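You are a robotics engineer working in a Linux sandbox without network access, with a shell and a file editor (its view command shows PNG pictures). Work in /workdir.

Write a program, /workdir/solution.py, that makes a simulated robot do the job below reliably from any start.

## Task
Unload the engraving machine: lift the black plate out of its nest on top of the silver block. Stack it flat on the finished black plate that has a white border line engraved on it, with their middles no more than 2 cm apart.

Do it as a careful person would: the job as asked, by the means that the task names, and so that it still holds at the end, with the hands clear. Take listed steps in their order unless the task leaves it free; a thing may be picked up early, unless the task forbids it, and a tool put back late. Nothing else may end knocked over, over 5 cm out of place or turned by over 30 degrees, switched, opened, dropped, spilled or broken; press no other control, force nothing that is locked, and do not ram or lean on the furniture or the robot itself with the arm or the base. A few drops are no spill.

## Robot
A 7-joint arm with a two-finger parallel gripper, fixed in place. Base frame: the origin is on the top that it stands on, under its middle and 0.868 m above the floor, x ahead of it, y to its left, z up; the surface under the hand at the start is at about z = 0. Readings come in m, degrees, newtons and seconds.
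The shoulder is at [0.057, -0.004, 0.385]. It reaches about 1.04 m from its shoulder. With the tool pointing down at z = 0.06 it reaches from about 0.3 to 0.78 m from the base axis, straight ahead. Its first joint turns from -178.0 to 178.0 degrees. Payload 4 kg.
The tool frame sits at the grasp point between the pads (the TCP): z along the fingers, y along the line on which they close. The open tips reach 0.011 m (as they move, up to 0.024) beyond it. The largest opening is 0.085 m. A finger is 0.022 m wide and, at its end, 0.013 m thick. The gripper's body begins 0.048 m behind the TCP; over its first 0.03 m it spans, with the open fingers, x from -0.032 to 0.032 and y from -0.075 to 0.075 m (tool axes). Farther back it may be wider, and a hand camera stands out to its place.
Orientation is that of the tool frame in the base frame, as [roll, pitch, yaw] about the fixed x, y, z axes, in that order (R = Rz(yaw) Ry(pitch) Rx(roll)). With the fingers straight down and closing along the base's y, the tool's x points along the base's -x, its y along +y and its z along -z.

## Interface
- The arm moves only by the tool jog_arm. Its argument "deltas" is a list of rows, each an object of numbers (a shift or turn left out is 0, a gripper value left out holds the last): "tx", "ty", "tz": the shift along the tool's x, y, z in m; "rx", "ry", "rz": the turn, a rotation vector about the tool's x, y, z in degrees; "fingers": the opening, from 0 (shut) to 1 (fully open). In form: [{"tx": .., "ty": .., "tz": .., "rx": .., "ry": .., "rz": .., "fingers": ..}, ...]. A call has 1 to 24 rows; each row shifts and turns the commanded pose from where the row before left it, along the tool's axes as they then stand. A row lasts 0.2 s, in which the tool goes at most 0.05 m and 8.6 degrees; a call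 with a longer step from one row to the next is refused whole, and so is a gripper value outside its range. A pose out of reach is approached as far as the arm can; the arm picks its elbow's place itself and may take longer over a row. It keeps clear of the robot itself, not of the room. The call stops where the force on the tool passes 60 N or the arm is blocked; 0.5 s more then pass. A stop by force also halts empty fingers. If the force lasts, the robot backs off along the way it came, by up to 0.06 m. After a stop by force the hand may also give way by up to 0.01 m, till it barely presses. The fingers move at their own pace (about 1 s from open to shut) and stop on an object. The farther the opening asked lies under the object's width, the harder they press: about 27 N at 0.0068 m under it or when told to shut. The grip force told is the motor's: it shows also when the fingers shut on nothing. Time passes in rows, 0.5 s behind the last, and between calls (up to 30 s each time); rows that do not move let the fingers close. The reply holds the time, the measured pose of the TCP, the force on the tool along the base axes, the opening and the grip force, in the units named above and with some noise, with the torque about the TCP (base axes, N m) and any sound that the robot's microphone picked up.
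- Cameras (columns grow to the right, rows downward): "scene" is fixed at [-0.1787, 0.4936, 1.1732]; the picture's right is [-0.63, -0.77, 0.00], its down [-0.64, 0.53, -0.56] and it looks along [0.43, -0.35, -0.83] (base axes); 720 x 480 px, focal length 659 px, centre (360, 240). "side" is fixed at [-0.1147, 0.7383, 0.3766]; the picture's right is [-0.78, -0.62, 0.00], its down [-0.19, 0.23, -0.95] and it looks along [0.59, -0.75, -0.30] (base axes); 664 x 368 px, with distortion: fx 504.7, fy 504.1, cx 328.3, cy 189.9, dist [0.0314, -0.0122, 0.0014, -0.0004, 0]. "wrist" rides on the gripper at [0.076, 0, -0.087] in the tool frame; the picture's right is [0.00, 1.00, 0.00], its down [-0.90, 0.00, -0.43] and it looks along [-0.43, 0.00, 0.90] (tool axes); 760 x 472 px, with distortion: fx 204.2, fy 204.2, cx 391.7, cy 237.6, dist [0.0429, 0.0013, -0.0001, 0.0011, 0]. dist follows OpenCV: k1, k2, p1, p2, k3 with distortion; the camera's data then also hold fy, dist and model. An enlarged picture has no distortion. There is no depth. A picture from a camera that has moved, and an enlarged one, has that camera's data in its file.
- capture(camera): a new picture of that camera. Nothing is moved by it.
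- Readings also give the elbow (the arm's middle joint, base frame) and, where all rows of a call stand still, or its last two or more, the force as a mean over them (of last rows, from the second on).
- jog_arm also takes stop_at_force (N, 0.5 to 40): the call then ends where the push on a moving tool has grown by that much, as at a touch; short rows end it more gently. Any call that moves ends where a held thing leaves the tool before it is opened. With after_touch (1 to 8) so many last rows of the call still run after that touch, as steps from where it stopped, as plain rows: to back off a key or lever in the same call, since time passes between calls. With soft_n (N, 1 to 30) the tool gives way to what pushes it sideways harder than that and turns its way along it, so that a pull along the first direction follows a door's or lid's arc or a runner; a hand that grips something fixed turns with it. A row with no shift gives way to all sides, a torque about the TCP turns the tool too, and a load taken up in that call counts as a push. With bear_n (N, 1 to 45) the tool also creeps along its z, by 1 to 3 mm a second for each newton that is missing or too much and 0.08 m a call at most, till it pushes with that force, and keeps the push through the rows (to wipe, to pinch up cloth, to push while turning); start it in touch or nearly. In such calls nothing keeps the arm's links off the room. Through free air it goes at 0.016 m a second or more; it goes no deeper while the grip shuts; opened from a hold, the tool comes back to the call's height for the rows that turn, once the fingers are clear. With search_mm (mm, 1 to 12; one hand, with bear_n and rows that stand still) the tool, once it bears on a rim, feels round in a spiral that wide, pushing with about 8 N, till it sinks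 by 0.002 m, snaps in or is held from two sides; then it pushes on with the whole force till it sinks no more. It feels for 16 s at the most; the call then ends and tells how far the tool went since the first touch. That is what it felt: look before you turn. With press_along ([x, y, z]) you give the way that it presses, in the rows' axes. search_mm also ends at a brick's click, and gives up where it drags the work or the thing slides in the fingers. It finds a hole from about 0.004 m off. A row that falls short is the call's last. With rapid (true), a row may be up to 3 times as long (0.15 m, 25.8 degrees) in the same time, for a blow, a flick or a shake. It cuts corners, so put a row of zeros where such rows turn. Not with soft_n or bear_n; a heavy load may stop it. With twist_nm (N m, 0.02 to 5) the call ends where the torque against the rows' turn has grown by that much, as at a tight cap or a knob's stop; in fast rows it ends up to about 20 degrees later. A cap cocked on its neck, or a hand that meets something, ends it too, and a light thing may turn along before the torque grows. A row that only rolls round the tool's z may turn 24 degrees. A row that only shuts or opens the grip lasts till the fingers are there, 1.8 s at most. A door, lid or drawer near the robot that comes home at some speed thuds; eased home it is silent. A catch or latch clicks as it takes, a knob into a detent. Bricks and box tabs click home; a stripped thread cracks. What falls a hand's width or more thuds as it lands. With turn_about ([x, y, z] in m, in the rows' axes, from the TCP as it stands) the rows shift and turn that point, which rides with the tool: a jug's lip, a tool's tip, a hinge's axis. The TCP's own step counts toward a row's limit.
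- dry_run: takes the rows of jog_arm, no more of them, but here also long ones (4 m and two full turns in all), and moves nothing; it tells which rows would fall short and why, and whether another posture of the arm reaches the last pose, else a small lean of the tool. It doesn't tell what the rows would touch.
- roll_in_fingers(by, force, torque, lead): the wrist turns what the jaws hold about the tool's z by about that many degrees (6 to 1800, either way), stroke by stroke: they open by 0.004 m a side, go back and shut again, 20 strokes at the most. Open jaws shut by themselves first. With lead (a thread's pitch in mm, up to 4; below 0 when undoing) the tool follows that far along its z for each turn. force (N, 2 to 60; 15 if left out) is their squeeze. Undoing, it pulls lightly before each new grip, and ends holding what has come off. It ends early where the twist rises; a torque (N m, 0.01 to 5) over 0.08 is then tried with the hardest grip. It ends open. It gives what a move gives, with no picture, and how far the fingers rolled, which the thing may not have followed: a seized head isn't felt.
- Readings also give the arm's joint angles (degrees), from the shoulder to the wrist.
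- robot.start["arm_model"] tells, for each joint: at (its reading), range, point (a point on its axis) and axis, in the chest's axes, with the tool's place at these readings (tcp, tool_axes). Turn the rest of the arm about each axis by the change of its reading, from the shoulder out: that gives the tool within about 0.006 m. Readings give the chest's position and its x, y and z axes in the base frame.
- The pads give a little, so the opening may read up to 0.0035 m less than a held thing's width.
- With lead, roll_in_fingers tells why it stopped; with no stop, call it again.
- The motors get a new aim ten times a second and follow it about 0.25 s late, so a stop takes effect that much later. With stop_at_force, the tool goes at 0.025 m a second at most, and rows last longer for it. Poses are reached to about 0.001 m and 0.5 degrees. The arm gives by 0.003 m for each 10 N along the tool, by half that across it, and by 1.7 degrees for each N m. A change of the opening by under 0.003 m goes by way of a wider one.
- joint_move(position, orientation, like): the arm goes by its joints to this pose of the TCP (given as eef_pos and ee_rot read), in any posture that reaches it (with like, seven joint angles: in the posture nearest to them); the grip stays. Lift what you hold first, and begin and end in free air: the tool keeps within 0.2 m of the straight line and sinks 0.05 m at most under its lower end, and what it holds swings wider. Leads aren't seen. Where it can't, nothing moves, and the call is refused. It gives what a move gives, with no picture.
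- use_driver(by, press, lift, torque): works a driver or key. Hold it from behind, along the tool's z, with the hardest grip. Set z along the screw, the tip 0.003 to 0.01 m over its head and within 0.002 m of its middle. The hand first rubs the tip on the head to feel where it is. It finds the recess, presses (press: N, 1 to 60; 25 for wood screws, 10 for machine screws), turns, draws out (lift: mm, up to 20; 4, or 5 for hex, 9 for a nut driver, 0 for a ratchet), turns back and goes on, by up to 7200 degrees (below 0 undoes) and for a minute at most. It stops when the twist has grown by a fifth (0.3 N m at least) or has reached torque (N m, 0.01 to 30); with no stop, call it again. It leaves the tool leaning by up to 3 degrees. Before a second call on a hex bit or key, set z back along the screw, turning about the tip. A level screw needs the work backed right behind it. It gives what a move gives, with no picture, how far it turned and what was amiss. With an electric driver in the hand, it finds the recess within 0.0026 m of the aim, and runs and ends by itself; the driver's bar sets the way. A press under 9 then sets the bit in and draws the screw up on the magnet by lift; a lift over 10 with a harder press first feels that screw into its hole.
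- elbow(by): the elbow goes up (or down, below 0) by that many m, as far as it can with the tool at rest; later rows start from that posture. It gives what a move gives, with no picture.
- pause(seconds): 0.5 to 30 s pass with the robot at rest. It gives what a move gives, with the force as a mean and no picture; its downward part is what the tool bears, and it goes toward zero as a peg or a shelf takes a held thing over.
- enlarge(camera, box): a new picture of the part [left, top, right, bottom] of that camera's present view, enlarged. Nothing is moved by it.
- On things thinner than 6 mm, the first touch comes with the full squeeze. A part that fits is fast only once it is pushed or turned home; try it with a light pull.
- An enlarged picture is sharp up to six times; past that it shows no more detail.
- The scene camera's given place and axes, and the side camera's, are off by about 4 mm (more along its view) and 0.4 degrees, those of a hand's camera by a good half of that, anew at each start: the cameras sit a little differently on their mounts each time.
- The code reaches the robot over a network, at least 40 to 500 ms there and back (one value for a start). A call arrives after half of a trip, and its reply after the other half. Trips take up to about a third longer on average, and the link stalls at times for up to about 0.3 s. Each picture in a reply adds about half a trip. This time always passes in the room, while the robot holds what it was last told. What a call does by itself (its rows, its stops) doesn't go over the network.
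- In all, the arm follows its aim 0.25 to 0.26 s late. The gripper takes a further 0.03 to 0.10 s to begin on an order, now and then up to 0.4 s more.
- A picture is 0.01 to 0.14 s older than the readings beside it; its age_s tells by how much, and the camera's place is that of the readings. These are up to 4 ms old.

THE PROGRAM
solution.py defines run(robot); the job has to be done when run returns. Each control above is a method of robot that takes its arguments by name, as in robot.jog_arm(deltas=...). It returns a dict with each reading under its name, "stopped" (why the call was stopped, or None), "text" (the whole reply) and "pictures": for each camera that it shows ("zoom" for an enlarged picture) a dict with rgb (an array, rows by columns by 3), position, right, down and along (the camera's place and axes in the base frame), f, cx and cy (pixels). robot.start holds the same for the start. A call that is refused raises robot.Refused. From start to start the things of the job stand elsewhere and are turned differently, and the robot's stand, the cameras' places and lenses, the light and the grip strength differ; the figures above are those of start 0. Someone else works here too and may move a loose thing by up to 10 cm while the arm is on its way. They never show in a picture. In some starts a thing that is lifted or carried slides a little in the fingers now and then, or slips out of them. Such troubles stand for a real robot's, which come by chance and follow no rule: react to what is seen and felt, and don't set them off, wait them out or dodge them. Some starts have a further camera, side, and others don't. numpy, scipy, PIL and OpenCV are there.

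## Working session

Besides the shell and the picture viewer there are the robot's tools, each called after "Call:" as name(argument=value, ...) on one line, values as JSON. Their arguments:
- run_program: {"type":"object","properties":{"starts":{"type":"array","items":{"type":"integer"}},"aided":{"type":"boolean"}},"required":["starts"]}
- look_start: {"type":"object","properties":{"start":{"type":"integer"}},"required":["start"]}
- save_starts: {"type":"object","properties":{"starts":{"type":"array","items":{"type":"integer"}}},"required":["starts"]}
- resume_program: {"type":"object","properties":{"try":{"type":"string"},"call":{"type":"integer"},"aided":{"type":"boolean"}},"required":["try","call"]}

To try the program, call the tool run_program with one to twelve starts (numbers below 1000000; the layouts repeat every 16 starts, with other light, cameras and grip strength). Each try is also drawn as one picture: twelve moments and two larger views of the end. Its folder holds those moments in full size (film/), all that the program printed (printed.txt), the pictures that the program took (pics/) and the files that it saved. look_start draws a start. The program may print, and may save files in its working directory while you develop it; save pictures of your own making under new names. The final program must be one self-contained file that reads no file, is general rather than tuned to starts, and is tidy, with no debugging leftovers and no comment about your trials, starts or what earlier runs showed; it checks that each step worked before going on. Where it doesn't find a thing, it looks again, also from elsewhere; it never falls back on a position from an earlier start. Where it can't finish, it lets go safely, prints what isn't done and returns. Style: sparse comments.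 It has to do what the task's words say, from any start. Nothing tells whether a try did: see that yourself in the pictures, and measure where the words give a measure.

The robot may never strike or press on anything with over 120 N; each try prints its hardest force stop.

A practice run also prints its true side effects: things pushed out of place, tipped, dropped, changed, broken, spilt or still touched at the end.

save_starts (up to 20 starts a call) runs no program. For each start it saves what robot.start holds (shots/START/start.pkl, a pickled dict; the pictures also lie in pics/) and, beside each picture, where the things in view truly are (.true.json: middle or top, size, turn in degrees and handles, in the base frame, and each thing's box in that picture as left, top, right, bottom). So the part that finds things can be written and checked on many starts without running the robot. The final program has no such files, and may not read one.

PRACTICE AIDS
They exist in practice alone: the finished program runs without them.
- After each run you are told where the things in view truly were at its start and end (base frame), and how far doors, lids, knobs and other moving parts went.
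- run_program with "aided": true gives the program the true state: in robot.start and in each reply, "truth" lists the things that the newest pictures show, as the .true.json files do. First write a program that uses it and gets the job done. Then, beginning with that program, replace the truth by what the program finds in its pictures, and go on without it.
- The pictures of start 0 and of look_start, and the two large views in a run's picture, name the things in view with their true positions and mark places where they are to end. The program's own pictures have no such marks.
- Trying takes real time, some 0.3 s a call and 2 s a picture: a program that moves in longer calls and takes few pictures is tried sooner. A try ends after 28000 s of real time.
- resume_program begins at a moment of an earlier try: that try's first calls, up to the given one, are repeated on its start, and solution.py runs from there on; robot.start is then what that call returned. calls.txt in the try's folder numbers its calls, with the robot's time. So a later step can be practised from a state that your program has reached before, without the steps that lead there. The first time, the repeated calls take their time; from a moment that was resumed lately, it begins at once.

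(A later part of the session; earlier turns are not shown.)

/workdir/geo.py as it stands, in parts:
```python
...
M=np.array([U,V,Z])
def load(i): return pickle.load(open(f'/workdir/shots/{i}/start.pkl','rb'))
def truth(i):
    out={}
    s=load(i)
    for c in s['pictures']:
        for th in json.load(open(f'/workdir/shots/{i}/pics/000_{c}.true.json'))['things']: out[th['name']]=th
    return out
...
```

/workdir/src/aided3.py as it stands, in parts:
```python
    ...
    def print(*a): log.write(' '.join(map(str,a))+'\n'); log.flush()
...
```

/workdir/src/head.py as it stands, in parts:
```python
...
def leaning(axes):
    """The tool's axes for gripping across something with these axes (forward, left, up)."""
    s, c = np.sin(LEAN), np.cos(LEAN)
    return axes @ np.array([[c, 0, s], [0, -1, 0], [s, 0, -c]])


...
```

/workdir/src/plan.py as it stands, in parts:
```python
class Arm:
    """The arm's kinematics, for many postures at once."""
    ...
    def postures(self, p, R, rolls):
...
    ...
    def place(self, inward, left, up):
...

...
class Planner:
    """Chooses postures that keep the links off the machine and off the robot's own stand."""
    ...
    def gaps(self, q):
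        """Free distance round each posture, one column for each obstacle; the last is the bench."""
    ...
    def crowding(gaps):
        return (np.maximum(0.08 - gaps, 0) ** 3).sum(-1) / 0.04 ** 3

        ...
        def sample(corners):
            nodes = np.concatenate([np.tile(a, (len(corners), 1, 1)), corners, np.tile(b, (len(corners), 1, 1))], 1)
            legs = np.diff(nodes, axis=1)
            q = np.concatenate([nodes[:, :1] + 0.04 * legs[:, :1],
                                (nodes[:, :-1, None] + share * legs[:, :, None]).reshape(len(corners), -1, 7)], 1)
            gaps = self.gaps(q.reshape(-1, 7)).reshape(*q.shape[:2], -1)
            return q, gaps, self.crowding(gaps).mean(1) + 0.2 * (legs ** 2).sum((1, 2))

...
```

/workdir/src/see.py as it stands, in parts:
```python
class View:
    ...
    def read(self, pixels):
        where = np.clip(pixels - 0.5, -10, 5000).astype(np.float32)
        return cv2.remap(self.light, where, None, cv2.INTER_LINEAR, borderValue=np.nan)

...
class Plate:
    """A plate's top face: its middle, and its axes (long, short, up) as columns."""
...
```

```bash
    def __init__(self, start):
        model = start['arm_model']
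        self.at = np.radians(model['at'])
        self.low, self.high = np.radians(model['range']).T
        self.points = np.array(model['point']) + start['chest position']
        self.axes = np.array(model['axis']) / np.linalg.norm(model['axis'], axis=1, keepdims=True)
        self.tcp, self.rot = tool_pose(start)
        self.upper = np.linalg.norm(self.points[3] - self.points[1])
        self.fore = np.linalg.norm(self.points[5] - self.points[3])
        self.hand = np.linalg.norm(self.tcp - self.points[5])

    def forward(self, q):
        """The joints' places and axes, and the tool's place and axes."""
        R, t = np.tile(np.eye(3), (len(q), 1, 1)), np.zeros((len(q), 3))
        points, axes = [], []
        for j in range(7):
            points.append(R @ self.points[j] + t)
            axes.append(R @ self.axes[j])
            R = R @ turned(np.outer(q[:, j] - self.at[j], self.axes[j]))
            t = points[-1] - R @ self.points[j]
        return np.stack(points, 1), np.stack(axes, 1), R @ self.tcp + t, R @ self.rot

    def postures(self, p, R, rolls):
        """One posture at a tool pose for each roll of the upper arm, and whether it reaches."""
        d = p - self.hand * R[:, 2] - self.points[1]
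        span = np.clip(np.linalg.norm(d), 0.2, self.upper + self.fore - 0.002)
        bend = np.arccos((span ** 2 - self.upper ** 2 - self.fore ** 2) / (2 * self.upper * self.fore))
        off = np.arcsin(self.fore * np.sin(bend) / span)
        q = np.zeros((len(rolls), 7))
        q[:, 0] = np.arctan2(d[1], d[0]) + off * np.sin(rolls)
        q[:, 1] = np.arctan2(np.hypot(d[0], d[1]), d[2]) - off * np.cos(rolls)
        q[:, 2], q[:, 3], q[:, 4], q[:, 5] = rolls, bend, -0.8 * rolls, 1.0
        for _ in range(25):
            points, axes, at, rot = self.forward(q)
            miss = np.c_[p - at, 0.3 * Rot.from_matrix(R @ rot.transpose(0, 2, 1)).as_rotvec()]
            J = np.concatenate([np.cross(axes, at[:, None] - points), 0.3 * axes], 2)
            J[:, 2] = 0
            step = (J @ np.linalg.solve(J.transpose(0, 2, 1) @ J + 1e-4 * np.eye(6), miss[..., None]))[..., 0]
            q += step / np.maximum(1, np.abs(step).max(1, keepdims=True) / 0.5)
            flip = q[:, 5] < 0
            q[flip, 4:] = q[flip, 4:] * [1, -1, 1] + [np.pi, 0, np.pi]
            q = (q + np.pi) % (2 * np.pi) - np.pi
        return q, (np.abs(miss).max(1) < 5e-4) & (q > self.low + 0.05).all(1) & (q < self.high - 0.05).all(1)


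class Machine:
    """The machine's shape about its nest, in axes that point into it, to its left and up."""

    BOXES = np.array([
        [[-0.32, -0.36, 0.446], [-0.28, 0.6, 2.0]],       # raised door
        [[-0.367, -0.22, 0.49], [-0.3, 0.035, 0.51]],     # its handle
        [[-0.33, -0.358, 0.0], [0.7, -0.322, 2.0]],       # post and side wall
        [[-0.28, -0.33, 0.22], [-0.235, -0.235, 0.365]],  # mirror
        [[0.09, -0.02, 0.15], [0.5, 0.32, 1.0]],          # spindle head
        [[-0.65, 0.22, 0.0], [-0.4, 0.45, 0.38]],         # pendant
        [[0.01, -1.2, 0.0], [0.3, -0.36, 2.0]]])          # control panel
    DOORWAY = -0.35

    def __init__(self, plate):
        self.nest = plate.middle
        long = plate.axes[:, 0] * np.sign(plate.axes[:2, 0] @ self.nest[:2])
        self.axes = turned(np.arctan2(long[1], long[0]) * UP)
        self.inward, self.left = self.axes.T[:2]

    def local(self, p):
        return (p - self.nest * [1, 1, 0]) @ self.axes

    def place(self, inward, left, up):
        return self.nest * [1, 1, 0] + self.axes @ [inward, left, up]

    def surrounds(self, p):
        return self.local(p)[0] > self.DOORWAY + 0.02


def box_distance(points, boxes):
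    d = np.maximum(boxes[:, 0] - points[..., None, :], points[..., None, :] - boxes[:, 1])
    return np.linalg.norm(np.maximum(d, 0), axis=-1) + np.minimum(d.max(-1), 0)


def poses_between(a, b, stride=0.06):
    """Evenly spaced tool poses after the first one, up to the second."""
    ends = Rot.from_matrix([a[1], b[1]])
    n = max(1, int(np.ceil(max(np.linalg.norm(b[0] - a[0]) / stride, (ends[0].inv() * ends[1]).magnitude() / 0.2))))
    shares = np.linspace(0, 1, n + 1)[1:]
    return [(a[0] + s * (b[0] - a[0]), R) for s, R in zip(shares, Slerp([0, 1], ends)(shares).as_matrix())]


class Planner:
    """Chooses postures that keep the links off the machine and off the robot's own stand."""

    HAND = np.array([[0.076, 0, -0.087, 0.028], [0.06, 0.025, -0.165, 0.03], [0.06, -0.025, -0.165, 0.03],
                     [0, 0.05, -0.06, 0.028], [0, -0.05, -0.06, 0.028], [-0.05, 0, -0.125, 0.03],
                     [0, 0.048, -0.01, 0.016], [0, -0.048, -0.01, 0.016]])
    STAND = np.array([[[-0.11, -0.165, 0.0], [0.125, 0.2, 0.095]], [[-0.1, 0.08, 0.8], [0.0, 0.25, 0.95]]])
    MAST = np.array([-0.06, 0.165])
    ROLLS = np.radians(np.arange(-20, 116, 5))

    def __init__(self, arm, machine):
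        self.arm, self.machine = arm, machine
        # Inside the machine the elbow stays at the one roll that leaves most room from doorway to nest.
        room = []
        for inward in np.linspace(machine.DOORWAY, 0, 8):
            q, ok = arm.postures(machine.place(inward, 0, machine.nest[2] + 0.04), leaning(machine.axes), self.ROLLS)
            room.append(np.where(ok, self.crowding(self.gaps(q)[:, :-1]), np.inf))
        self.inner_roll = self.ROLLS[np.max(room, 0).argmin()]

    def gaps(self, q):
        """Free distance round each posture, one column for each obstacle; the last is the bench."""
        joints, axes, tcp, rot = self.arm.forward(q)
        links = [(joints[:, 1], joints[:, 3], 0.055, 0.055, 9), (joints[:, 3], joints[:, 5], 0.052, 0.045, 8),
                 (joints[:, 5], tcp - 0.075 * rot[:, :, 2], 0.045, 0.045, 7)]
        balls = [(a + s * (b - a), ra + s * (rb - ra)) for a, b, ra, rb, n in links for s in np.linspace(0, 1, n)]
        balls += [(joints[:, j] + s * axes[:, j], r) for j, s, r in
                  [(3, 0.03, 0.052), (3, -0.03, 0.052), (5, 0.025, 0.042), (5, -0.025, 0.042)]]
        balls += [(tcp + rot @ part[:3], part[3]) for part in self.HAND]
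        centres, radii = np.stack([c for c, _ in balls], 1), np.array([r for _, r in balls])
        column = centres - self.arm.points[0]
        column[..., 2] = np.maximum(centres[..., 2] - self.arm.points[1, 2], 0)
        column = np.linalg.norm(column, axis=-1) - 0.05
        column[:, :9] = 1
        mast = np.linalg.norm(centres[..., :2] - self.MAST, axis=-1) - 0.035
        d = np.concatenate([box_distance(self.machine.local(centres), self.machine.BOXES), box_distance(centres, self.STAND),
                            np.stack([column, mast, centres[..., 2] - 0.06], -1)], -1)
        return (d - radii[:, None]).min(1)

    @staticmethod
    def crowding(gaps):
        return (np.maximum(0.08 - gaps, 0) ** 3).sum(-1) / 0.04 ** 3

    def along(self, poses, now=None):
        """Postures for a row of tool poses, with the elbow swung smoothly to where there is most room."""
        trail, total = [], np.zeros(1)
        before = None if now is None else now[None]
        for p, R in poses:
            q, ok = self.arm.postures(p, R, self.ROLLS)
            gaps = self.gaps(q)[:, :-1]
            cost = self.crowding(gaps) + 3 * np.maximum(0.5 - q[:, 5], 0)
            if self.machine.local(p)[0] > self.machine.DOORWAY / 2:
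                cost += 300 * (self.ROLLS - self.inner_roll) ** 2
            step = np.zeros((len(q), 1, 7)) if before is None else q[:, None] - before
            options = total + np.where(np.abs(step).max(2) < 0.55, 2 * (step ** 2).sum(2), np.inf)
            trail.append((q, options.argmin(1)))
            total, before = options.min(1) + np.where(ok & (gaps.min(1) > 0.01), cost, np.inf), q
        if not np.isfinite(total.min()):
            raise DeadEnd('the arm has no room to get there')
        k, path = total.argmin(), []
        for q, parent in reversed(trail):
            path.append(q[k])
            k = parent[k]
        return path[::-1]

    def between(self, a, b):
        """A joint path between far-apart postures, bent away from obstacles like an elastic band."""
        share = np.linspace(0, 1, 7)[1:, None]
        least = np.minimum(0.02, self.gaps(np.array([a, b])).min(0) - 0.002)

        def sample(corners):
            nodes = np.concatenate([np.tile(a, (len(corners), 1, 1)), corners, np.tile(b, (len(corners), 1, 1))], 1)
            legs = np.diff(nodes, axis=1)
            q = np.concatenate([nodes[:, :1] + 0.04 * legs[:, :1],
                                (nodes[:, :-1, None] + share * legs[:, :, None]).reshape(len(corners), -1, 7)], 1)
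            gaps = self.gaps(q.reshape(-1, 7)).reshape(*q.shape[:2], -1)
            return q, gaps, self.crowding(gaps).mean(1) + 0.2 * (legs ** 2).sum((1, 2))

        def slope(x):
            cost = sample(np.vstack([x, x + 1e-4 * np.eye(len(x))]).reshape(len(x) + 1, -1, 7))[2]
            return cost[0], (cost[1:] - cost[0]) / 1e-4

        straight = np.linspace(a, b, 7)[1:-1]
        tucked = straight.copy()
        tucked[:4, 1:6] = [-0.1, 0.3, 2.4, 0, 0.9]
        bounds = np.tile(np.c_[self.arm.low + 0.06, self.arm.high - 0.06], (len(straight), 1))
        for guess in straight, tucked:
            corners = minimize(slope, guess.ravel(), jac=True, method='L-BFGS-B', bounds=bounds, options={'maxiter': 50}).x
            q, gaps, _ = sample(corners.reshape(1, -1, 7))
            if (gaps[0] > least).all():
                return q[0, 6::6]
        raise DeadEnd('the arm has no free way to the front of the machine')
E
cat > src/job.py <<'E'


class Hand:
    """The robot's moves, each checked for an unexpected stop and for the loss of the load."""

    def __init__(self, robot):
        self.robot, self.now = robot, robot.start
        self.loaded = False

    def pose(self):
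        return tool_pose(self.now)

    def posture(self):
        return np.radians(self.now['joint angles'])

    def spans_plate(self):
        return abs(self.now['gripper_width'] - WIDTH) < 0.005

    def check(self, reply, may_stop=False):
        self.now = reply
        if self.loaded and not self.spans_plate():
            self.now = self.robot.pause(seconds=0.5)
            self.loaded = self.spans_plate()
            raise Mishap('the plate slipped in the fingers')
        if reply['stopped'] and not may_stop:
            raise Mishap(reply['stopped'])

    def rows(self, position, rotation, stride):
        p, R = self.pose()
        turn = np.zeros(3) if rotation is None else Rot.from_matrix(R.T @ rotation).as_rotvec()
        n = int(np.clip(np.ceil(max(np.linalg.norm(position - p) / stride, np.linalg.norm(turn) / 0.06)), 1, 24))
        steps = [np.r_[(position - p) @ R @ turned(turn * k / n), np.degrees(turn)] / n for k in range(n)]
        return [dict(zip(('tx', 'ty', 'tz', 'rx', 'ry', 'rz'), step.tolist())) for step in steps]

    def jog(self, position, rotation=None, stride=0.01, **options):
        self.check(self.robot.jog_arm(deltas=self.rows(position, rotation, stride), **options))

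    def shift(self, by, **options):
        self.jog(self.pose()[0] + by, **options)

    def touch(self, by, force=2.5):
        """Creeps that far at most, and tells whether it met something."""
        rows = self.rows(self.pose()[0] + by, None, 0.0008)
        self.check(self.robot.jog_arm(deltas=rows, stop_at_force=force), may_stop=True)
        return bool(self.now['stopped'])

    def fingers(self, opening):
        self.loaded = False
        self.check(self.robot.jog_arm(deltas=[{'fingers': opening}]), may_stop=True)

    def swing(self, posture, position, rotation):
        angles = Rot.from_matrix(rotation).as_euler('xyz', degrees=True)
        self.check(self.robot.joint_move(position=position.tolist(), orientation=angles.tolist(),
                                         like=np.degrees(posture).tolist()))


class Job:
    def __init__(self, robot):
        self.robot, self.hand, self.eyes, self.arm = robot, Hand(robot), Eyes(robot), Arm(robot.start)
        self.machine = self.planner = None
        self.finished = None  # the finished plate, as last seen
        self.in_hand = None   # the blank plate, in the tool's frame

    def do(self):
        self.set_machine(self.find_nest())
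        self.finished = self.eyes.find(Plate.is_finished, ['wrist'] + self.eyes.fixed, self.bench(), 0.3)
        self.come_to_front()
        self.finished = self.finished or self.search_bench()
        expected = self.machine.nest
        for attempt in range(8):
            try:
                if not self.hand.loaded:
                    plate = self.find_blank(expected)
                    if self.is_stacked(plate):
                        return
                    if attempt == 0 and apart(plate.middle, self.machine.nest) < 0.05:
                        self.set_machine(plate)
                    self.pick(plate)
                self.deliver()
            except (Mishap, self.robot.Refused) as mishap:
                print(f'Trying again: {mishap}')
            expected = self.hand.pose()[0]
        raise DeadEnd('too many steps went wrong')

    def set_machine(self, plate):
        self.machine = Machine(plate)
        self.planner = Planner(self.arm, self.machine)

    def bench(self):
        return self.machine.place(-0.5, -0.1, TRAY_HEIGHT)

    def travel(self, position, rotation):
        """Goes there in a straight line, after rising to its height if need be."""
        p, R = self.hand.pose()
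        if position[2] > p[2] + 0.015:
            self.hand.shift((position[2] - p[2]) * UP)
        poses = poses_between(self.hand.pose(), (position, rotation))
        path = self.planner.along(poses, self.hand.posture())
        for k in range((len(path) - 1) % 2, len(path), 2):
            self.hand.swing(path[k], *poses[k])

    def come_to_front(self):
        front = self.machine.place(-0.42, -0.08, 0.15), leaning(self.machine.axes)
        onward = poses_between(front, (self.machine.nest + 0.05 * UP, front[1]))
        path = self.planner.between(self.hand.posture(), self.planner.along([front] + onward)[0])
        for posture, position, rotation in zip(path, *self.arm.forward(path)[2:]):
            self.hand.swing(posture, position, rotation)

    def face(self, point):
        """Puts the hand where its camera sees a plate at this point whole, beyond the fingers."""
        position = point - 0.125 * self.machine.inward + 0.06 * UP
        if np.linalg.norm(position - self.hand.pose()[0]) > 0.025:
            self.travel(position, leaning(self.machine.axes))

    def find_nest(self):
        def in_nest(plate):
            return plate.is_blank() and abs(plate.middle[2] - NEST_HEIGHT) < 0.03

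        for draw_in in 0, 0.05, 0.05, 0.05:
            # The arm may hide the nest. Toward its own column is the one way known to be free.
            outward = (self.hand.pose()[0] - self.arm.points[0]) * [1, 1, 0]
            if draw_in:
                self.hand.fingers(0.0)
                span = np.linalg.norm(outward)
                self.hand.shift(-np.clip(span - 0.29, 0, draw_in) * outward / span - 0.02 * UP, stop_at_force=8)
            plate = self.eyes.find(in_nest, self.eyes.fixed + ['wrist'], np.array([0.6, 0, NEST_HEIGHT]), 0.45)
            if plate:
                return plate
        raise DeadEnd('no plate is to be seen in the nest')

    def search_bench(self):
        for left in 0, 0.15, -0.08:
            self.face(self.bench() - 0.08 * self.machine.inward + left * self.machine.left + 0.06 * UP)
            plate = self.eyes.find(Plate.is_finished, ['wrist'] + self.eyes.fixed, self.bench(), 0.35)
            if plate:
                return plate
        raise DeadEnd('the finished plate is not to be seen')

    def find_blank(self, expected):
        """Looks at the nest, the stack and the bench between them, first where the plate is expected."""
        self.hand.fingers(1.0)
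        places = [self.machine.nest, self.finished.middle + THICKNESS * UP, self.machine.place(-0.38, -0.03, THICKNESS)]
        for place in 2 * sorted(places, key=lambda place: apart(place, expected)):
            self.face(place)
            plate = self.eyes.find(Plate.is_blank, ['wrist'] + self.eyes.fixed, place, 0.15)
            if plate:
                self.face(plate.middle)
                plate = self.eyes.find(Plate.is_blank, ['wrist'], plate.middle, 0.04)
            if plate:
                return plate
        raise DeadEnd('the blank plate is not to be seen anywhere within reach')

    def is_stacked(self, plate):
        rise = plate.middle[2] - self.finished.middle[2]
        return apart(plate.middle, self.finished.middle) < 0.015 and plate.tilt() < 3 and abs(rise - THICKNESS) < 0.004

    def pick(self, plate):
        if plate.tilt() > 20:
            raise DeadEnd('the blank plate leans too steeply to be gripped')
        axes = plate.facing(self.machine.inward)
        rotation, normal = leaning(axes), axes[:, 2]
        # The pads touch it ahead of the TCP, so this grips it at its point of balance.
        spot = plate.middle - 0.005 * axes[:, 0]

        self.hand.fingers(0.4)
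        self.travel(spot + (NARROW_TIPS + 0.03) * normal, rotation)
        self.hand.jog(spot + (NARROW_TIPS + 0.01) * normal, rotation, stride=0.005, stop_at_force=4)
        if not self.hand.touch(-0.019 * normal):
            raise Mishap('the fingers did not meet the plate')
        spot += ((self.hand.pose()[0] - spot) @ normal - NARROW_TIPS) * normal

        # Only the nest is narrow enough to let the fingers down past the plate's underside.
        ends = self.machine.local(plate.points(np.array([[FACE[0], 0, 0], [-FACE[0], 0, 0]])))
        on_nest = np.abs(ends[:, 1]).max() < 0.004 and np.abs(ends[:, 2] - self.machine.nest[2]).max() < 0.005
        depth = 0.0195 if on_nest else THICKNESS - 0.001
        self.hand.shift(0.006 * normal)
        self.hand.fingers(1.0)
        grip = spot + (GRIPPING_TIPS - depth) * normal
        self.hand.jog(grip + 0.003 * normal, rotation, stride=0.004, stop_at_force=5)
        self.hand.jog(grip, rotation, stop_at_force=5)
        self.hand.fingers(0.0)
        if not self.hand.spans_plate():
            raise Mishap('the fingers did not close on the plate')
        p, R = self.hand.pose()
        self.hand.loaded, self.in_hand = True, Plate((plate.middle - p) @ R, R.T @ axes)

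        self.hand.shift(0.02 * UP, stride=0.005)
        gripped, lifted = self.carried(), self.eyes.gripped(self.carried())
        if lifted and gripped.middle[2] - lifted.middle[2] > 0.009:
            self.put_down()
            raise Mishap('the plate did not come up with the fingers')

    def carried(self):
        p, R = self.hand.pose()
        return Plate(p + R @ self.in_hand.middle, R @ self.in_hand.axes)

    def pose_for(self, middle, axes):
        """The tool pose that brings the carried plate there."""
        rotation = axes @ self.in_hand.axes.T
        return middle - rotation @ self.in_hand.middle, rotation

    def leave_machine(self):
        p = self.hand.pose()[0]
        if self.machine.surrounds(p):
            height = max(p[2], self.machine.nest[2] + 0.02)
            self.hand.jog(self.machine.place(self.machine.DOORWAY, 0, height), stride=0.028)

    def look_at_finished(self):
        """Measures the finished plate anew, from beside it, where the carried plate does not hide it."""
        for back, left in (0.045, 0.115), (0.045, 0.115), (0.06, 0), (0.14, 0.12), (0.045, 0.115):
            self.travel(self.finished.middle + self.machine.axes @ [-back, left, 0.055], leaning(self.machine.axes))
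            seen = self.eyes.find(Plate.is_finished, ['wrist'], self.finished.middle, 0.14)
            if seen and seen.outline_seen > 0.7:
                self.finished = seen
                return
            self.finished = seen or self.eyes.find(Plate.is_finished, self.eyes.fixed, self.bench(), 0.3) or self.finished
        raise DeadEnd('the finished plate is no longer to be seen')

    def deliver(self):
        self.leave_machine()
        self.look_at_finished()
        middle, axes = self.finished.middle + THICKNESS * UP, self.finished.facing(self.machine.inward)
        self.travel(self.pose_for(middle + 0.04 * UP, axes)[0], leaning(axes))
        seen = self.eyes.gripped(self.carried())
        if seen:
            p, R = self.hand.pose()
            self.in_hand = Plate((seen.middle - p) @ R, R.T @ seen.axes)
        position, rotation = self.pose_for(middle, axes)
        position[2] = max(position[2], self.finished.middle[2] + GRIPPING_TIPS)
        self.hand.jog(position + 0.012 * UP, rotation, stride=0.005, stop_at_force=5)
        self.hand.jog(position + 0.01 * UP, rotation)
        self.put_down()

    def put_down(self):
        """Lowers the hand till it or the plate touches, and only then opens it."""
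        while not self.hand.touch(-0.019 * UP):
            if self.hand.pose()[0][2] < 0.01:
                raise Mishap('there is nothing under the plate')
        self.hand.shift(0.001 * UP)
        self.hand.fingers(1.0)
        self.hand.shift(0.04 * UP)

    def let_go(self):
        """Leaves a carried plate in the nest or on the bench."""
        if self.hand.loaded:
            if apart(self.carried().middle, self.machine.nest) > 0.02:
                self.leave_machine()
            self.put_down()


def run(robot):
    job = Job(robot)
    try:
        job.do()
        print('Done: the plate lies on the finished plate.')
    except (DeadEnd, Mishap, robot.Refused) as reason:
        print(f'Not done: the plate is not stacked on the finished plate, because {reason}.')
        try:
            job.let_go()
        except (Mishap, robot.Refused) as mishap:
            print(f'It could not be put down either: {mishap}.')
E
cat > src/devlog.py <<'E'


# ---- development logging
np.set_printoptions(precision=4, suppress=True, linewidth=200)
_M=np.array([[1,-1,0],[1,1,0],[0,0,2**.5]])/2**.5
_log=open('log.txt','w'); _S={}
def _p(*a): _log.write(' '.join(map(str,a))+'\n'); _log.flush()
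def _loc(p): return ((_M@(p-_S['o']))*1000).round(1)
def _truth(r):
    for t in r.get('truth',[]):
        if 'plate' in t['name']:
            k=(t['centre'],t['yaw'],t['tilt'])
            if 'o' not in _S and t['name']=='black plate': _S['o']=np.array(t['centre'])*[1,1,0]
            if 'o' in _S and _S.get(t['name'])!=k: _S[t['name']]=k; _p('      TRUE',t['name'],_loc(np.array(t['centre'])),t['yaw'],t['tilt'])
def _desc(p): return 'None' if p is None else f"{_loc(p.middle)} y{np.degrees(np.arctan2(p.axes[1,0],p.axes[0,0]))%180:.1f} t{p.tilt():.1f} o{p.outline_seen:.2f} l{p.line_seen:.2f} s{p.smooth:.2f}"
_check=Hand.check
def _c(self,r,may_stop=False):
    import sys
    f=sys._getframe(1); names=[]
    while f and len(names)<3:
        if f.f_code.co_name not in ('_c','shift'): names.append(f.f_code.co_name)
        f=f.f_back
    g=_S['job'].planner.gaps(np.radians(r['joint angles'])[None])[0,:-1] if _S['job'].planner else np.ones(1)
    _p(r['time'],'<'.join(names),_loc(np.array(r['eef_pos'])),'j3',r['joint angles'][2],f'gap{g.min()*1000:.0f}@{g.argmin()}','F',(_M@r['contact_force']).round(1),'w',r['gripper_width'],r['grasp_force'],(r['stopped'] or '')[:60],r.get('sound',''))
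    _truth(r); return _check(self,r,may_stop)
Hand.check=_c
_fit=Plate.fitted
def _f(self,view,lee):
    p=_fit(self,view,lee)
    if lee is Eyes.LYING: _p('   fit',_desc(p))
    return p
Plate.fitted=_f
_view=Eyes.view
def _v(self,c): _p('  view',c); return _view(self,c)
Eyes.view=_v
_gr=Eyes.gripped
def _g(self,guess):
    p=_gr(self,guess); _p('   gripped',_desc(p),'guess',_loc(guess.middle)); return p
Eyes.gripped=_g
_init=Job.__init__
def _i(self,robot):
    _init(self,robot); _S['job']=self; _truth(robot.start); _S.setdefault('o',np.zeros(3)); _truth(robot.start)
Job.__init__=_i
E
cat > build.sh <<'E'
cd /workdir; cat src/head.py src/see.py src/plan.py src/job.py "$@" > solution.py; python -m py_compile solution.py
E
sh build.sh src/devlog.py
cat > dev.py <<'E'
import time,glob
from geo import *
for f in ('head','see','plan','job'): exec(open(f'/workdir/src/{f}.py').read())
def desc(p,c=None):
    yaw=np.degrees(np.arctan2(p.axes[1,0],p.axes[0,0]))%180
    return f"{(M@(p.middle-(c if c is not None else 0))*1000).round(1)} y{yaw:.1f} t{p.tilt():.1f} o{p.outline_seen:.2f} l{p.line_seen:.2f} s{p.smooth:.2f}"
def draw(pic,plates,name):
    im=pic['rgb'][:,:,::-1].copy(); v=View(pic)
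    for p in plates:
        for q in v.project(p.points(p.OUTLINE[0])): cv2.circle(im,tuple(int(round(a-.5)) for a in np.clip(q,-99,9999)),1,(0,0,255),-1)
    cv2.imwrite(name,im)
E
cat > tplan2.py <<'E'
from dev import *
class FakeHand:
    def __init__(s,job,true): s.job=job; s.q=job.arm.at; s.true=true; s.min={}; s.tag=''; s.loaded=False
    def pose(s): _,_,p,R=s.job.arm.forward(s.q[None]); return p[0],R[0]
    def posture(s): return s.q
    def swing(s,q,p,R):
        g=s.true.gaps(np.linspace(s.q,q,8))[:,:-1]; k=np.unravel_index(g.argmin(),g.shape)
        s.min[s.tag]=min(s.min.get(s.tag,(9,0)),(g.min(),k[1])); s.q=q
    def jog(s,p,R=None,**k):
        for pp,RR in poses_between(s.pose(),(p,s.pose()[1] if R is None else R)):
            q,ok=s.job.arm.postures(pp,RR,s.q[2:3]); s.swing(q[0],pp,RR)
    def shift(s,by,**k): s.jog(s.pose()[0]+by)
class R0: pass
for i in map(int,sys.argv[1:]):
    rng=np.random.default_rng(i); r=R0(); r.start=load(i); t=truth(i); job=Job(r)
    c=np.array(t['black plate']['centre']); c[2]=.056; f=np.array(t['engraved plate']['centre']); f[2]=.011
    P=Plate(c,M.T); true=Planner(job.arm,Machine(P)); h=job.hand=FakeHand(job,true); t0=time.time(); err=''
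    try:
        job.set_machine(Plate(c+np.r_[rng.normal(0,.008,2),0],M.T@turned(rng.normal(0,.008)*UP)))
        h.tag='front'; job.come_to_front(); t1=time.time()-t0
        h.tag='in'; job.face(job.machine.nest); job.set_machine(P); R=leaning(M.T)
        job.travel(c+.054*UP,R); h.jog(c); h.shift(.022*UP); roll=np.degrees(h.q[2])
        h.tag='out'; job.leave_machine()
        h.tag='hover'; job.travel(f+M.T@[-.045,.115,.055],R)
        h.tag='place'; job.travel(f+.05*UP,R); h.jog(f+.02*UP); h.shift(.04*UP)
        h.tag='view'; job.face(f+.007*UP)
        h.tag='more'; job.face(job.machine.place(-.38,-.03,.007)); job.face(c); job.face(f)
    except DeadEnd as e: err=f'DEAD {h.tag} {e}'
    print(i,(M@(job.arm.tcp-c))[:2].round(2),f'roll{roll:.0f}' if not err else err,' '.join(f'{k} {v[0]*1000:.0f}@{v[1]}' for k,v in h.min.items()),f'{time.time()-t0:.0f}s',flush=True)
E
export OMP_NUM_THREADS=1 OPENBLAS_NUM_THREADS=1; python tplan2.py $(seq 0 7) 16 23 > /tmp/a.txt & python tplan2.py $(seq 8 15) 56 72 > /tmp/b.txt; wait; cat /tmp/a.txt /tmp/b.txt
```

```text
1.1102230246251565e-16
0 [-0.09 -0.53] roll115 front 24@10 in 24@10 out 61@10 hover 39@10 place 61@10 view 66@10 more 56@0 13s
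1 [-0.54 -0.  ] roll115 front 50@10 in 50@10 out 51@10 hover 24@10 place 58@10 view 59@10 more 57@0 3s
2 [-0.09 -0.53] roll115 front 21@8 in 26@10 out 61@10 hover 39@10 place 55@10 view 67@10 more 56@0 12s
3 [-0.56 -0.  ] roll115 front 18@10 in 18@10 out 51@10 hover 20@10 place 38@10 view 35@10 more 35@10 7s
4 [-0.52 -0.06] roll115 front 47@10 in 47@10 out 51@10 hover 25@10 place 53@10 view 67@10 more 56@0 3s
5 [-0.41 -0.21] roll115 front -1@1 in 40@10 out 51@10 hover 20@10 place 39@10 view 36@10 more 36@10 5s
6 [-0.51 -0.07] roll115 front 31@10 in 31@10 out 61@10 hover 27@10 place 44@10 view 66@10 more 54@0 7s
7 [-0.43 -0.18] roll110 front 20@1 in 37@10 out 70@4 hover 50@10 place 63@10 view 62@10 more 54@0 7s
16 [-0.21 -0.48] roll115 front 21@10 in 21@10 out 61@10 hover 39@10 place 61@10 view 66@10 more 56@0 6s
23 [-0.27 -0.43] roll115 front 5@2 in 38@10 out 70@4 hover 50@10 place 63@10 view 62@10 more 52@0 12s
8 [-0.4  -0.34] roll90 front 6@2 in 40@2 out 45@2 hover 58@10 place 58@10 view 65@10 more 54@0 5s
9 [-0.15 -0.49] roll115 front 17@8 in 36@10 out 70@4 hover 54@10 place 61@10 view 71@10 more 52@0 14s
10 [-0.5  -0.07] roll115 front 48@10 in 48@10 out 51@10 hover 19@10 place 43@7 view 33@10 more 33@10 3s
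11 [-0.66 -0.01] roll115 front 48@10 in 48@10 out 51@10 hover 25@10 place 53@10 view 67@10 more 57@0 4s
12 [-0.6  -0.06] DEAD hover the arm has no room to get there front 21@10 in 21@10 out 40@10 4s
13 [-0.5  -0.07] roll115 front 17@10 in 17@10 out 51@10 hover 25@10 place 59@10 view 66@10 more 57@0 5s
14 [-0.48 -0.02] DEAD hover the arm has no room to get there front 28@10 in 28@10 out 40@10 4s
15 [-0.5  -0.07] roll115 front 46@10 in 46@10 out 51@10 hover 25@10 place 52@10 view 66@10 more 57@0 4s
56 [-0.23 -0.46] roll90 front 20@8 in 39@2 out 44@2 hover 58@10 place 58@10 view 65@10 more 54@0 15s
72 [-0.25 -0.44] DEAD front the arm has no free way to the front of the machine  10s
```

```bash
cd /workdir; cat > troll.py <<'E'
from dev import *
for i in (0,1,7,8,12):
    s=load(i); arm=Arm(s); c=np.array(truth(i)['black plate']['centre']); c[2]=.056
    m=Machine(Plate(c,M.T)); pl=Planner(arm,m)
    G=np.array([pl.gaps(arm.postures(m.place(u,0,z),leaning(m.axes),pl.ROLLS)[0])[:,:-1] for u in np.linspace(-.35,0,8) for z in (.06,.116)]).min(0)
    print(i,' '.join(f'{np.degrees(r):.0f}:{g.min()*1000:.0f}@{g.argmin()}' for r,g in zip(pl.ROLLS,G) if r>.9))
L=[]
for i in range(92):
    s=load(i); arm=Arm(s); c=np.array(truth(i)['black plate']['centre']); c[2]=.056
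    m=Machine(Plate(c,M.T)); pl=Planner(arm,m); g=pl.gaps(arm.at[None])[0]
    if g.min()<.03: L.append(f'{i}:{g.min()*1000:.0f}@{g.argmin()}')
print(' '.join(L))
E
python troll.py
```

```text
0 55:5@0 60:14@0 65:21@0 70:28@0 75:35@0 80:43@0 85:51@0 90:52@10 95:52@10 100:53@10 105:55@10 110:58@10 115:60@0
1 55:-1@0 60:7@0 65:15@0 70:24@0 75:33@0 80:41@10 85:40@10 90:39@10 95:40@10 100:41@10 105:43@10 110:46@10 115:50@10
7 55:9@0 60:16@0 65:23@0 70:31@0 75:38@0 80:44@0 85:49@0 90:55@0 95:56@0 100:56@0 105:57@0 110:57@0 115:57@0
8 55:6@1 60:13@1 65:21@1 70:30@1 75:35@0 80:39@2 85:40@2 90:41@2 95:40@2 100:39@2 105:37@2 110:35@2 115:32@2
12 55:-8@0 60:1@0 65:11@0 70:21@0 75:32@0 80:30@10 85:28@10 90:28@10 95:29@10 100:30@10 105:32@10 110:35@10 115:40@10
5:-1@1 7:20@1 8:6@2 23:5@2 32:12@1 39:5@2 40:25@1 41:16@1 46:10@1 48:21@1 55:11@2 57:9@0 58:21@2 61:2@1 64:8@1 66:18@1 72:14@2 74:16@1 86:6@1 87:5@1
```

```bash
cd /workdir; python - <<'E'
s=open('src/plan.py').read()
s=s.replace("""        # Inside the machine the elbow stays at the one roll that leaves most room from doorway to nest.
        room = []
        for inward in np.linspace(machine.DOORWAY, 0, 8):
            q, ok = arm.postures(machine.place(inward, 0, machine.nest[2] + 0.04), leaning(machine.axes), self.ROLLS)
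            room.append(np.where(ok, self.crowding(self.gaps(q)[:, :-1]), np.inf))
        self.inner_roll = self.ROLLS[np.max(room, 0).argmin()]
""","""        # In the machine the elbow keeps one roll: the least that leaves room all the way from doorway to nest.
        room = np.full(len(self.ROLLS), 0.04)
        for inward in np.linspace(machine.DOORWAY, 0, 8):
            q, ok = arm.postures(machine.place(inward, 0, machine.nest[2] + 0.06), leaning(machine.axes), self.ROLLS)
            room = np.minimum(room, np.where(ok, self.gaps(q)[:, :-1].min(1), -1))
        self.inner_roll = self.ROLLS[(room - 0.02 * self.ROLLS).argmax()]
""")
s=s.replace("""        least = np.minimum(0.02, self.gaps(np.array([a, b])).min(0) - 0.002)
""","""        at_ends = self.gaps(np.array([a, b])).min(0)
""")
s=s.replace("""        for guess in straight, tucked:
            corners = minimize(slope, guess.ravel(), jac=True, method='L-BFGS-B', bounds=bounds, options={'maxiter': 50}).x
            q, gaps, _ = sample(corners.reshape(1, -1, 7))
            if (gaps[0] > least).all():
                return q[0, 6::6]
""","""        paths = []
        for guess in straight, tucked, (straight + tucked) / 2:
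            corners = minimize(slope, guess.ravel(), jac=True, method='L-BFGS-B', bounds=bounds, options={'maxiter': 60}).x
            q, gaps, _ = sample(corners.reshape(1, -1, 7))
            paths.append(((gaps[0] - np.minimum(at_ends - 0.002, 0.02)).min(), q[0, 6::6]))
            if paths[-1][0] > 0:
                break
        spare, path = max(paths, key=lambda option: option[0])
        if spare > -0.008:
            return path
""")
open('src/plan.py','w').write(s)
s=open('tplan2.py').read()
s=s.replace("print(i,(M@(job.arm.tcp-c))[:2].round(2),","print(i,(M@(job.arm.tcp-c))[:2].round(2),f'start{true.gaps(job.arm.at[None]).min()*1000:.0f}',")
open('tplan2.py','w').write(s)
E
export OMP_NUM_THREADS=1 OPENBLAS_NUM_THREADS=1; python tplan2.py $(seq 0 2 91) > /tmp/a.txt & python tplan2.py $(seq 1 2 91) > /tmp/b.txt; wait; cat /tmp/a.txt /tmp/b.txt | sort -n > /tmp/c.txt; python - <<'E'
import re
for l in open('/tmp/c.txt'):
    g=[int(x) for x in re.findall(r'(-?\d+)@',l)]
    if 'DEAD' in l or min(g)<19 or int(l.split()[0]) in (0,8,12): print(l,end='')
E
```

```text
0 [-0.09 -0.53] start33 roll80 front 22@8 in 48@0 out 54@10 hover 54@10 place 61@10 view 66@10 more 58@0 16s
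5 [-0.41 -0.21] start-1 roll80 front -1@1 in 48@0 out 42@10 hover 38@10 place 39@10 view 36@10 more 36@10 5s
8 [-0.4  -0.34] start6 roll80 front 6@2 in 38@2 out 43@2 hover 58@10 place 58@10 view 65@10 more 54@0 5s
12 [-0.6  -0.06] start66 roll75 front 47@10 in 38@0 out 33@10 hover 30@10 place 33@10 view 29@10 more 29@10 4s
23 [-0.27 -0.43] start5 roll80 front 5@2 in 49@0 out 69@10 hover 63@10 place 63@10 view 62@10 more 55@0 20s
32 [-0.42 -0.16] start12 roll80 front 12@1 in 48@0 out 55@10 hover 54@10 place 60@10 view 66@10 more 58@0 5s
39 [-0.27 -0.43] start5 roll75 front 5@2 in 43@0 out 66@0 hover 63@10 place 63@10 view 62@10 more 55@0 21s
41 [-0.43 -0.06] start16 roll80 front 16@1 in 49@0 out 69@10 hover 61@10 place 61@10 view 71@10 more 55@0 5s
46 [-0.42 -0.02] start10 roll75 front 10@1 in 37@0 out 33@10 hover 30@10 place 33@10 view 29@10 more 29@10 6s
55 [-0.41 -0.31] start11 roll80 front 11@2 in 48@0 out 69@10 hover 63@10 place 63@10 view 61@10 more 55@0 5s
57 [-0.27 -0.43] start9 roll75 front 9@0 in 43@0 out 66@0 hover 61@10 place 61@10 view 71@10 more 55@0 18s
61 [-0.41 -0.2 ] start2 roll80 front 2@1 in 48@0 out 41@10 hover 36@10 place 66@10 view 67@10 more 61@0 4s
64 [-0.43 -0.07] start8 roll80 front 8@1 in 48@0 out 54@10 hover 53@10 place 60@10 view 66@10 more 58@0 5s
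66 [-0.43 -0.25] start18 roll80 front 18@1 in 48@0 out 54@10 hover 54@10 place 61@10 view 66@10 more 58@0 4s
72 [-0.25 -0.44] start14 roll80 front 14@2 in 37@2 out 42@2 hover 58@10 place 58@10 view 65@10 more 53@0 22s
74 [-0.43 -0.2 ] start16 roll80 front 16@1 in 48@0 out 42@10 hover 37@10 place 43@7 view 33@10 more 33@10 5s
86 [-0.42 -0.07] start6 roll80 front 6@1 in 48@0 out 55@10 hover 54@10 place 58@10 view 66@10 more 58@0 3s
87 [-0.42 -0.2 ] start5 roll80 front 5@1 in 49@0 out 69@10 hover 63@10 place 63@10 view 62@10 more 56@0 5s
```

```bash
cd /workdir; sh build.sh src/devlog.py
```

```text
(no output)
```

Call:
run_program(starts=[11,19,23], aided=true)

```text
start 11: the program ran to its end; ended at 89 s after 55 calls; force stops 0; side effects: none; picture: runs/012_start11/film.png
truly, at the start (base frame, m): black plate middle [0.79, -0.017, 0.053], turned -135.0 degrees; engraved plate middle [0.306, 0.278, 0.008], turned -135.0 degrees; outfeed tray middle [0.306, 0.278, 0.007], turned -135.0 degrees; pendant handwheel middle [0.602, 0.578, 0.197], turned to -0.0 degrees (shut 0.0, open 360.0); handwheel pendant middle [0.595, 0.582, 0.154], turned -139.0 degrees; axis knob middle [0.583, 0.61, 0.162], turned to -0.0 degrees (shut 0.0, open -135.0); step knob middle [0.561, 0.629, 0.133], turned to -0.0 degrees (shut 0.0, open -90.0)
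truly, at the end (base frame, m): black plate middle [0.305, 0.277, 0.015], turned -133.0 degrees; engraved plate middle [0.305, 0.277, 0.008], turned -135.0 degrees; outfeed tray middle [0.306, 0.278, 0.007], turned -135.0 degrees; step knob middle [0.561, 0.629, 0.133], turned to -0.0 degrees (shut 0.0, open -90.0); handwheel pendant middle [0.595, 0.582, 0.154], turned -139.0 degrees
truly, parts that move: pendant handwheel turns from 0 (shut) to 360 (open) degrees: -0 at the start, -0 to -0 on the way, -0 at the end; axis knob turns from 0 (shut) to -135 (open) degrees: -0 at the start, -0 to -0 on the way, -0 at the end; step knob turns from 0 (shut) to -90 (open) degrees: -0 at the start, -0 to -0 on the way, -0 at the end; machine table slides from 0 (shut) to 228 (open) mm: 0 at the start, 0 to 0 on the way, 0 at the end; spindle nose turns from 0 (shut) to 360 (open) degrees: 0 at the start, 0 to 0 on the way, 0 at the end; spindle head slides from 0 (shut) to 60 (open) mm: -0 at the start, -0 to -0 on the way, -0 at the end
Done: the plate lies on the finished plate.

start 19: the program ran to its end; ended at 89 s after 53 calls; force stops 0; side effects: none; picture: runs/012_start19/film.png
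truly, at the start (base frame, m): black plate middle [0.79, -0.017, 0.053], turned -135.0 degrees; engraved plate middle [0.243, 0.252, 0.008], turned -135.0 degrees; outfeed tray middle [0.243, 0.252, 0.007], turned -135.0 degrees; pendant handwheel middle [0.602, 0.578, 0.197], turned to -0.0 degrees (shut 0.0, open 360.0); handwheel pendant middle [0.595, 0.582, 0.154], turned -139.0 degrees; axis knob middle [0.584, 0.61, 0.162], turned to -0.0 degrees (shut 0.0, open -135.0); step knob middle [0.561, 0.629, 0.133], turned to -0.0 degrees (shut 0.0, open -90.0)
truly, at the end (base frame, m): black plate middle [0.239, 0.249, 0.015], turned -135.0 degrees; engraved plate middle [0.243, 0.253, 0.008], turned -135.0 degrees; outfeed tray middle [0.243, 0.252, 0.007], turned -135.0 degrees
truly, parts that move: pendant handwheel turns from 0 (shut) to 360 (open) degrees: -0 at the start, -0 to -0 on the way, -0 at the end; axis knob turns from 0 (shut) to -135 (open) degrees: -0 at the start, -0 to -0 on the way, -0 at the end; step knob turns from 0 (shut) to -90 (open) degrees: -0 at the start, -0 to -0 on the way, -0 at the end; machine table slides from 0 (shut) to 228 (open) mm: 0 at the start, 0 to 0 on the way, -0 at the end; spindle nose turns from 0 (shut) to 360 (open) degrees: 0 at the start, 0 to 0 on the way, 0 at the end; spindle head slides from 0 (shut) to 60 (open) mm: -0 at the start, -0 to -0 on the way, -0 at the end
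Done: the plate lies on the finished plate.

start 23: the program ran to its end; ended at 94 s after 53 calls; force stops 0; side effects: none; picture: runs/012_start23/film.png
truly, at the start (base frame, m): black plate middle [0.861, 0.053, 0.053], turned -135.0 degrees; engraved plate middle [0.297, 0.339, 0.008], turned -135.0 degrees; infeed tray middle [0.205, -0.078, 0.007], turned -135.0 degrees; buffer tray middle [0.29, -0.262, 0.007], turned -135.0 degrees; program dial middle [0.436, -0.436, 0.205], turned to 0.0 degrees (shut 0.0, open -120.0); start button middle [0.447, -0.433, 0.1], slid to -0.0 (shut 0.0, open 0.004)
truly, at the end (base frame, m): black plate middle [0.297, 0.338, 0.015], turned -134.0 degrees; engraved plate middle [0.297, 0.339, 0.008], turned -135.0 degrees; outfeed tray middle [0.297, 0.339, 0.007], turned -135.0 degrees
truly, parts that move: program dial turns from 0 (shut) to -120 (open) degrees: 0 at the start, 0 to 0 on the way, 0 at the end; start button slides from 0 (shut) to 4 (open) mm: -0 at the start, -0 to -0 on the way, -0 at the end; feed dial turns from 0 (shut) to -120 (open) degrees: -60 at the start, -60 to -60 on the way, -60 at the end; vacuum switch turns from 0 (shut) to -60 (open) degrees: 0 at the start, 0 to 0 on the way, 0 at the end; reset button slides from 0 (shut) to 4 (open) mm: -0 at the start, -0 to -0 on the way, -0 at the end; hold button slides from 0 (shut) to 4 (open) mm: -0 at the start, -0 to -0 on the way, -0 at the end; home button slides from 0 (shut) to 4 (open) mm: -0 at the start, -0 to -0 on the way, -0 at the end; lamp switch turns from 0 (shut) to -60 (open) degrees: -60 at the start, -60 to -60 on the way, -60 at the end
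Done: the plate lies on the finished plate.
```

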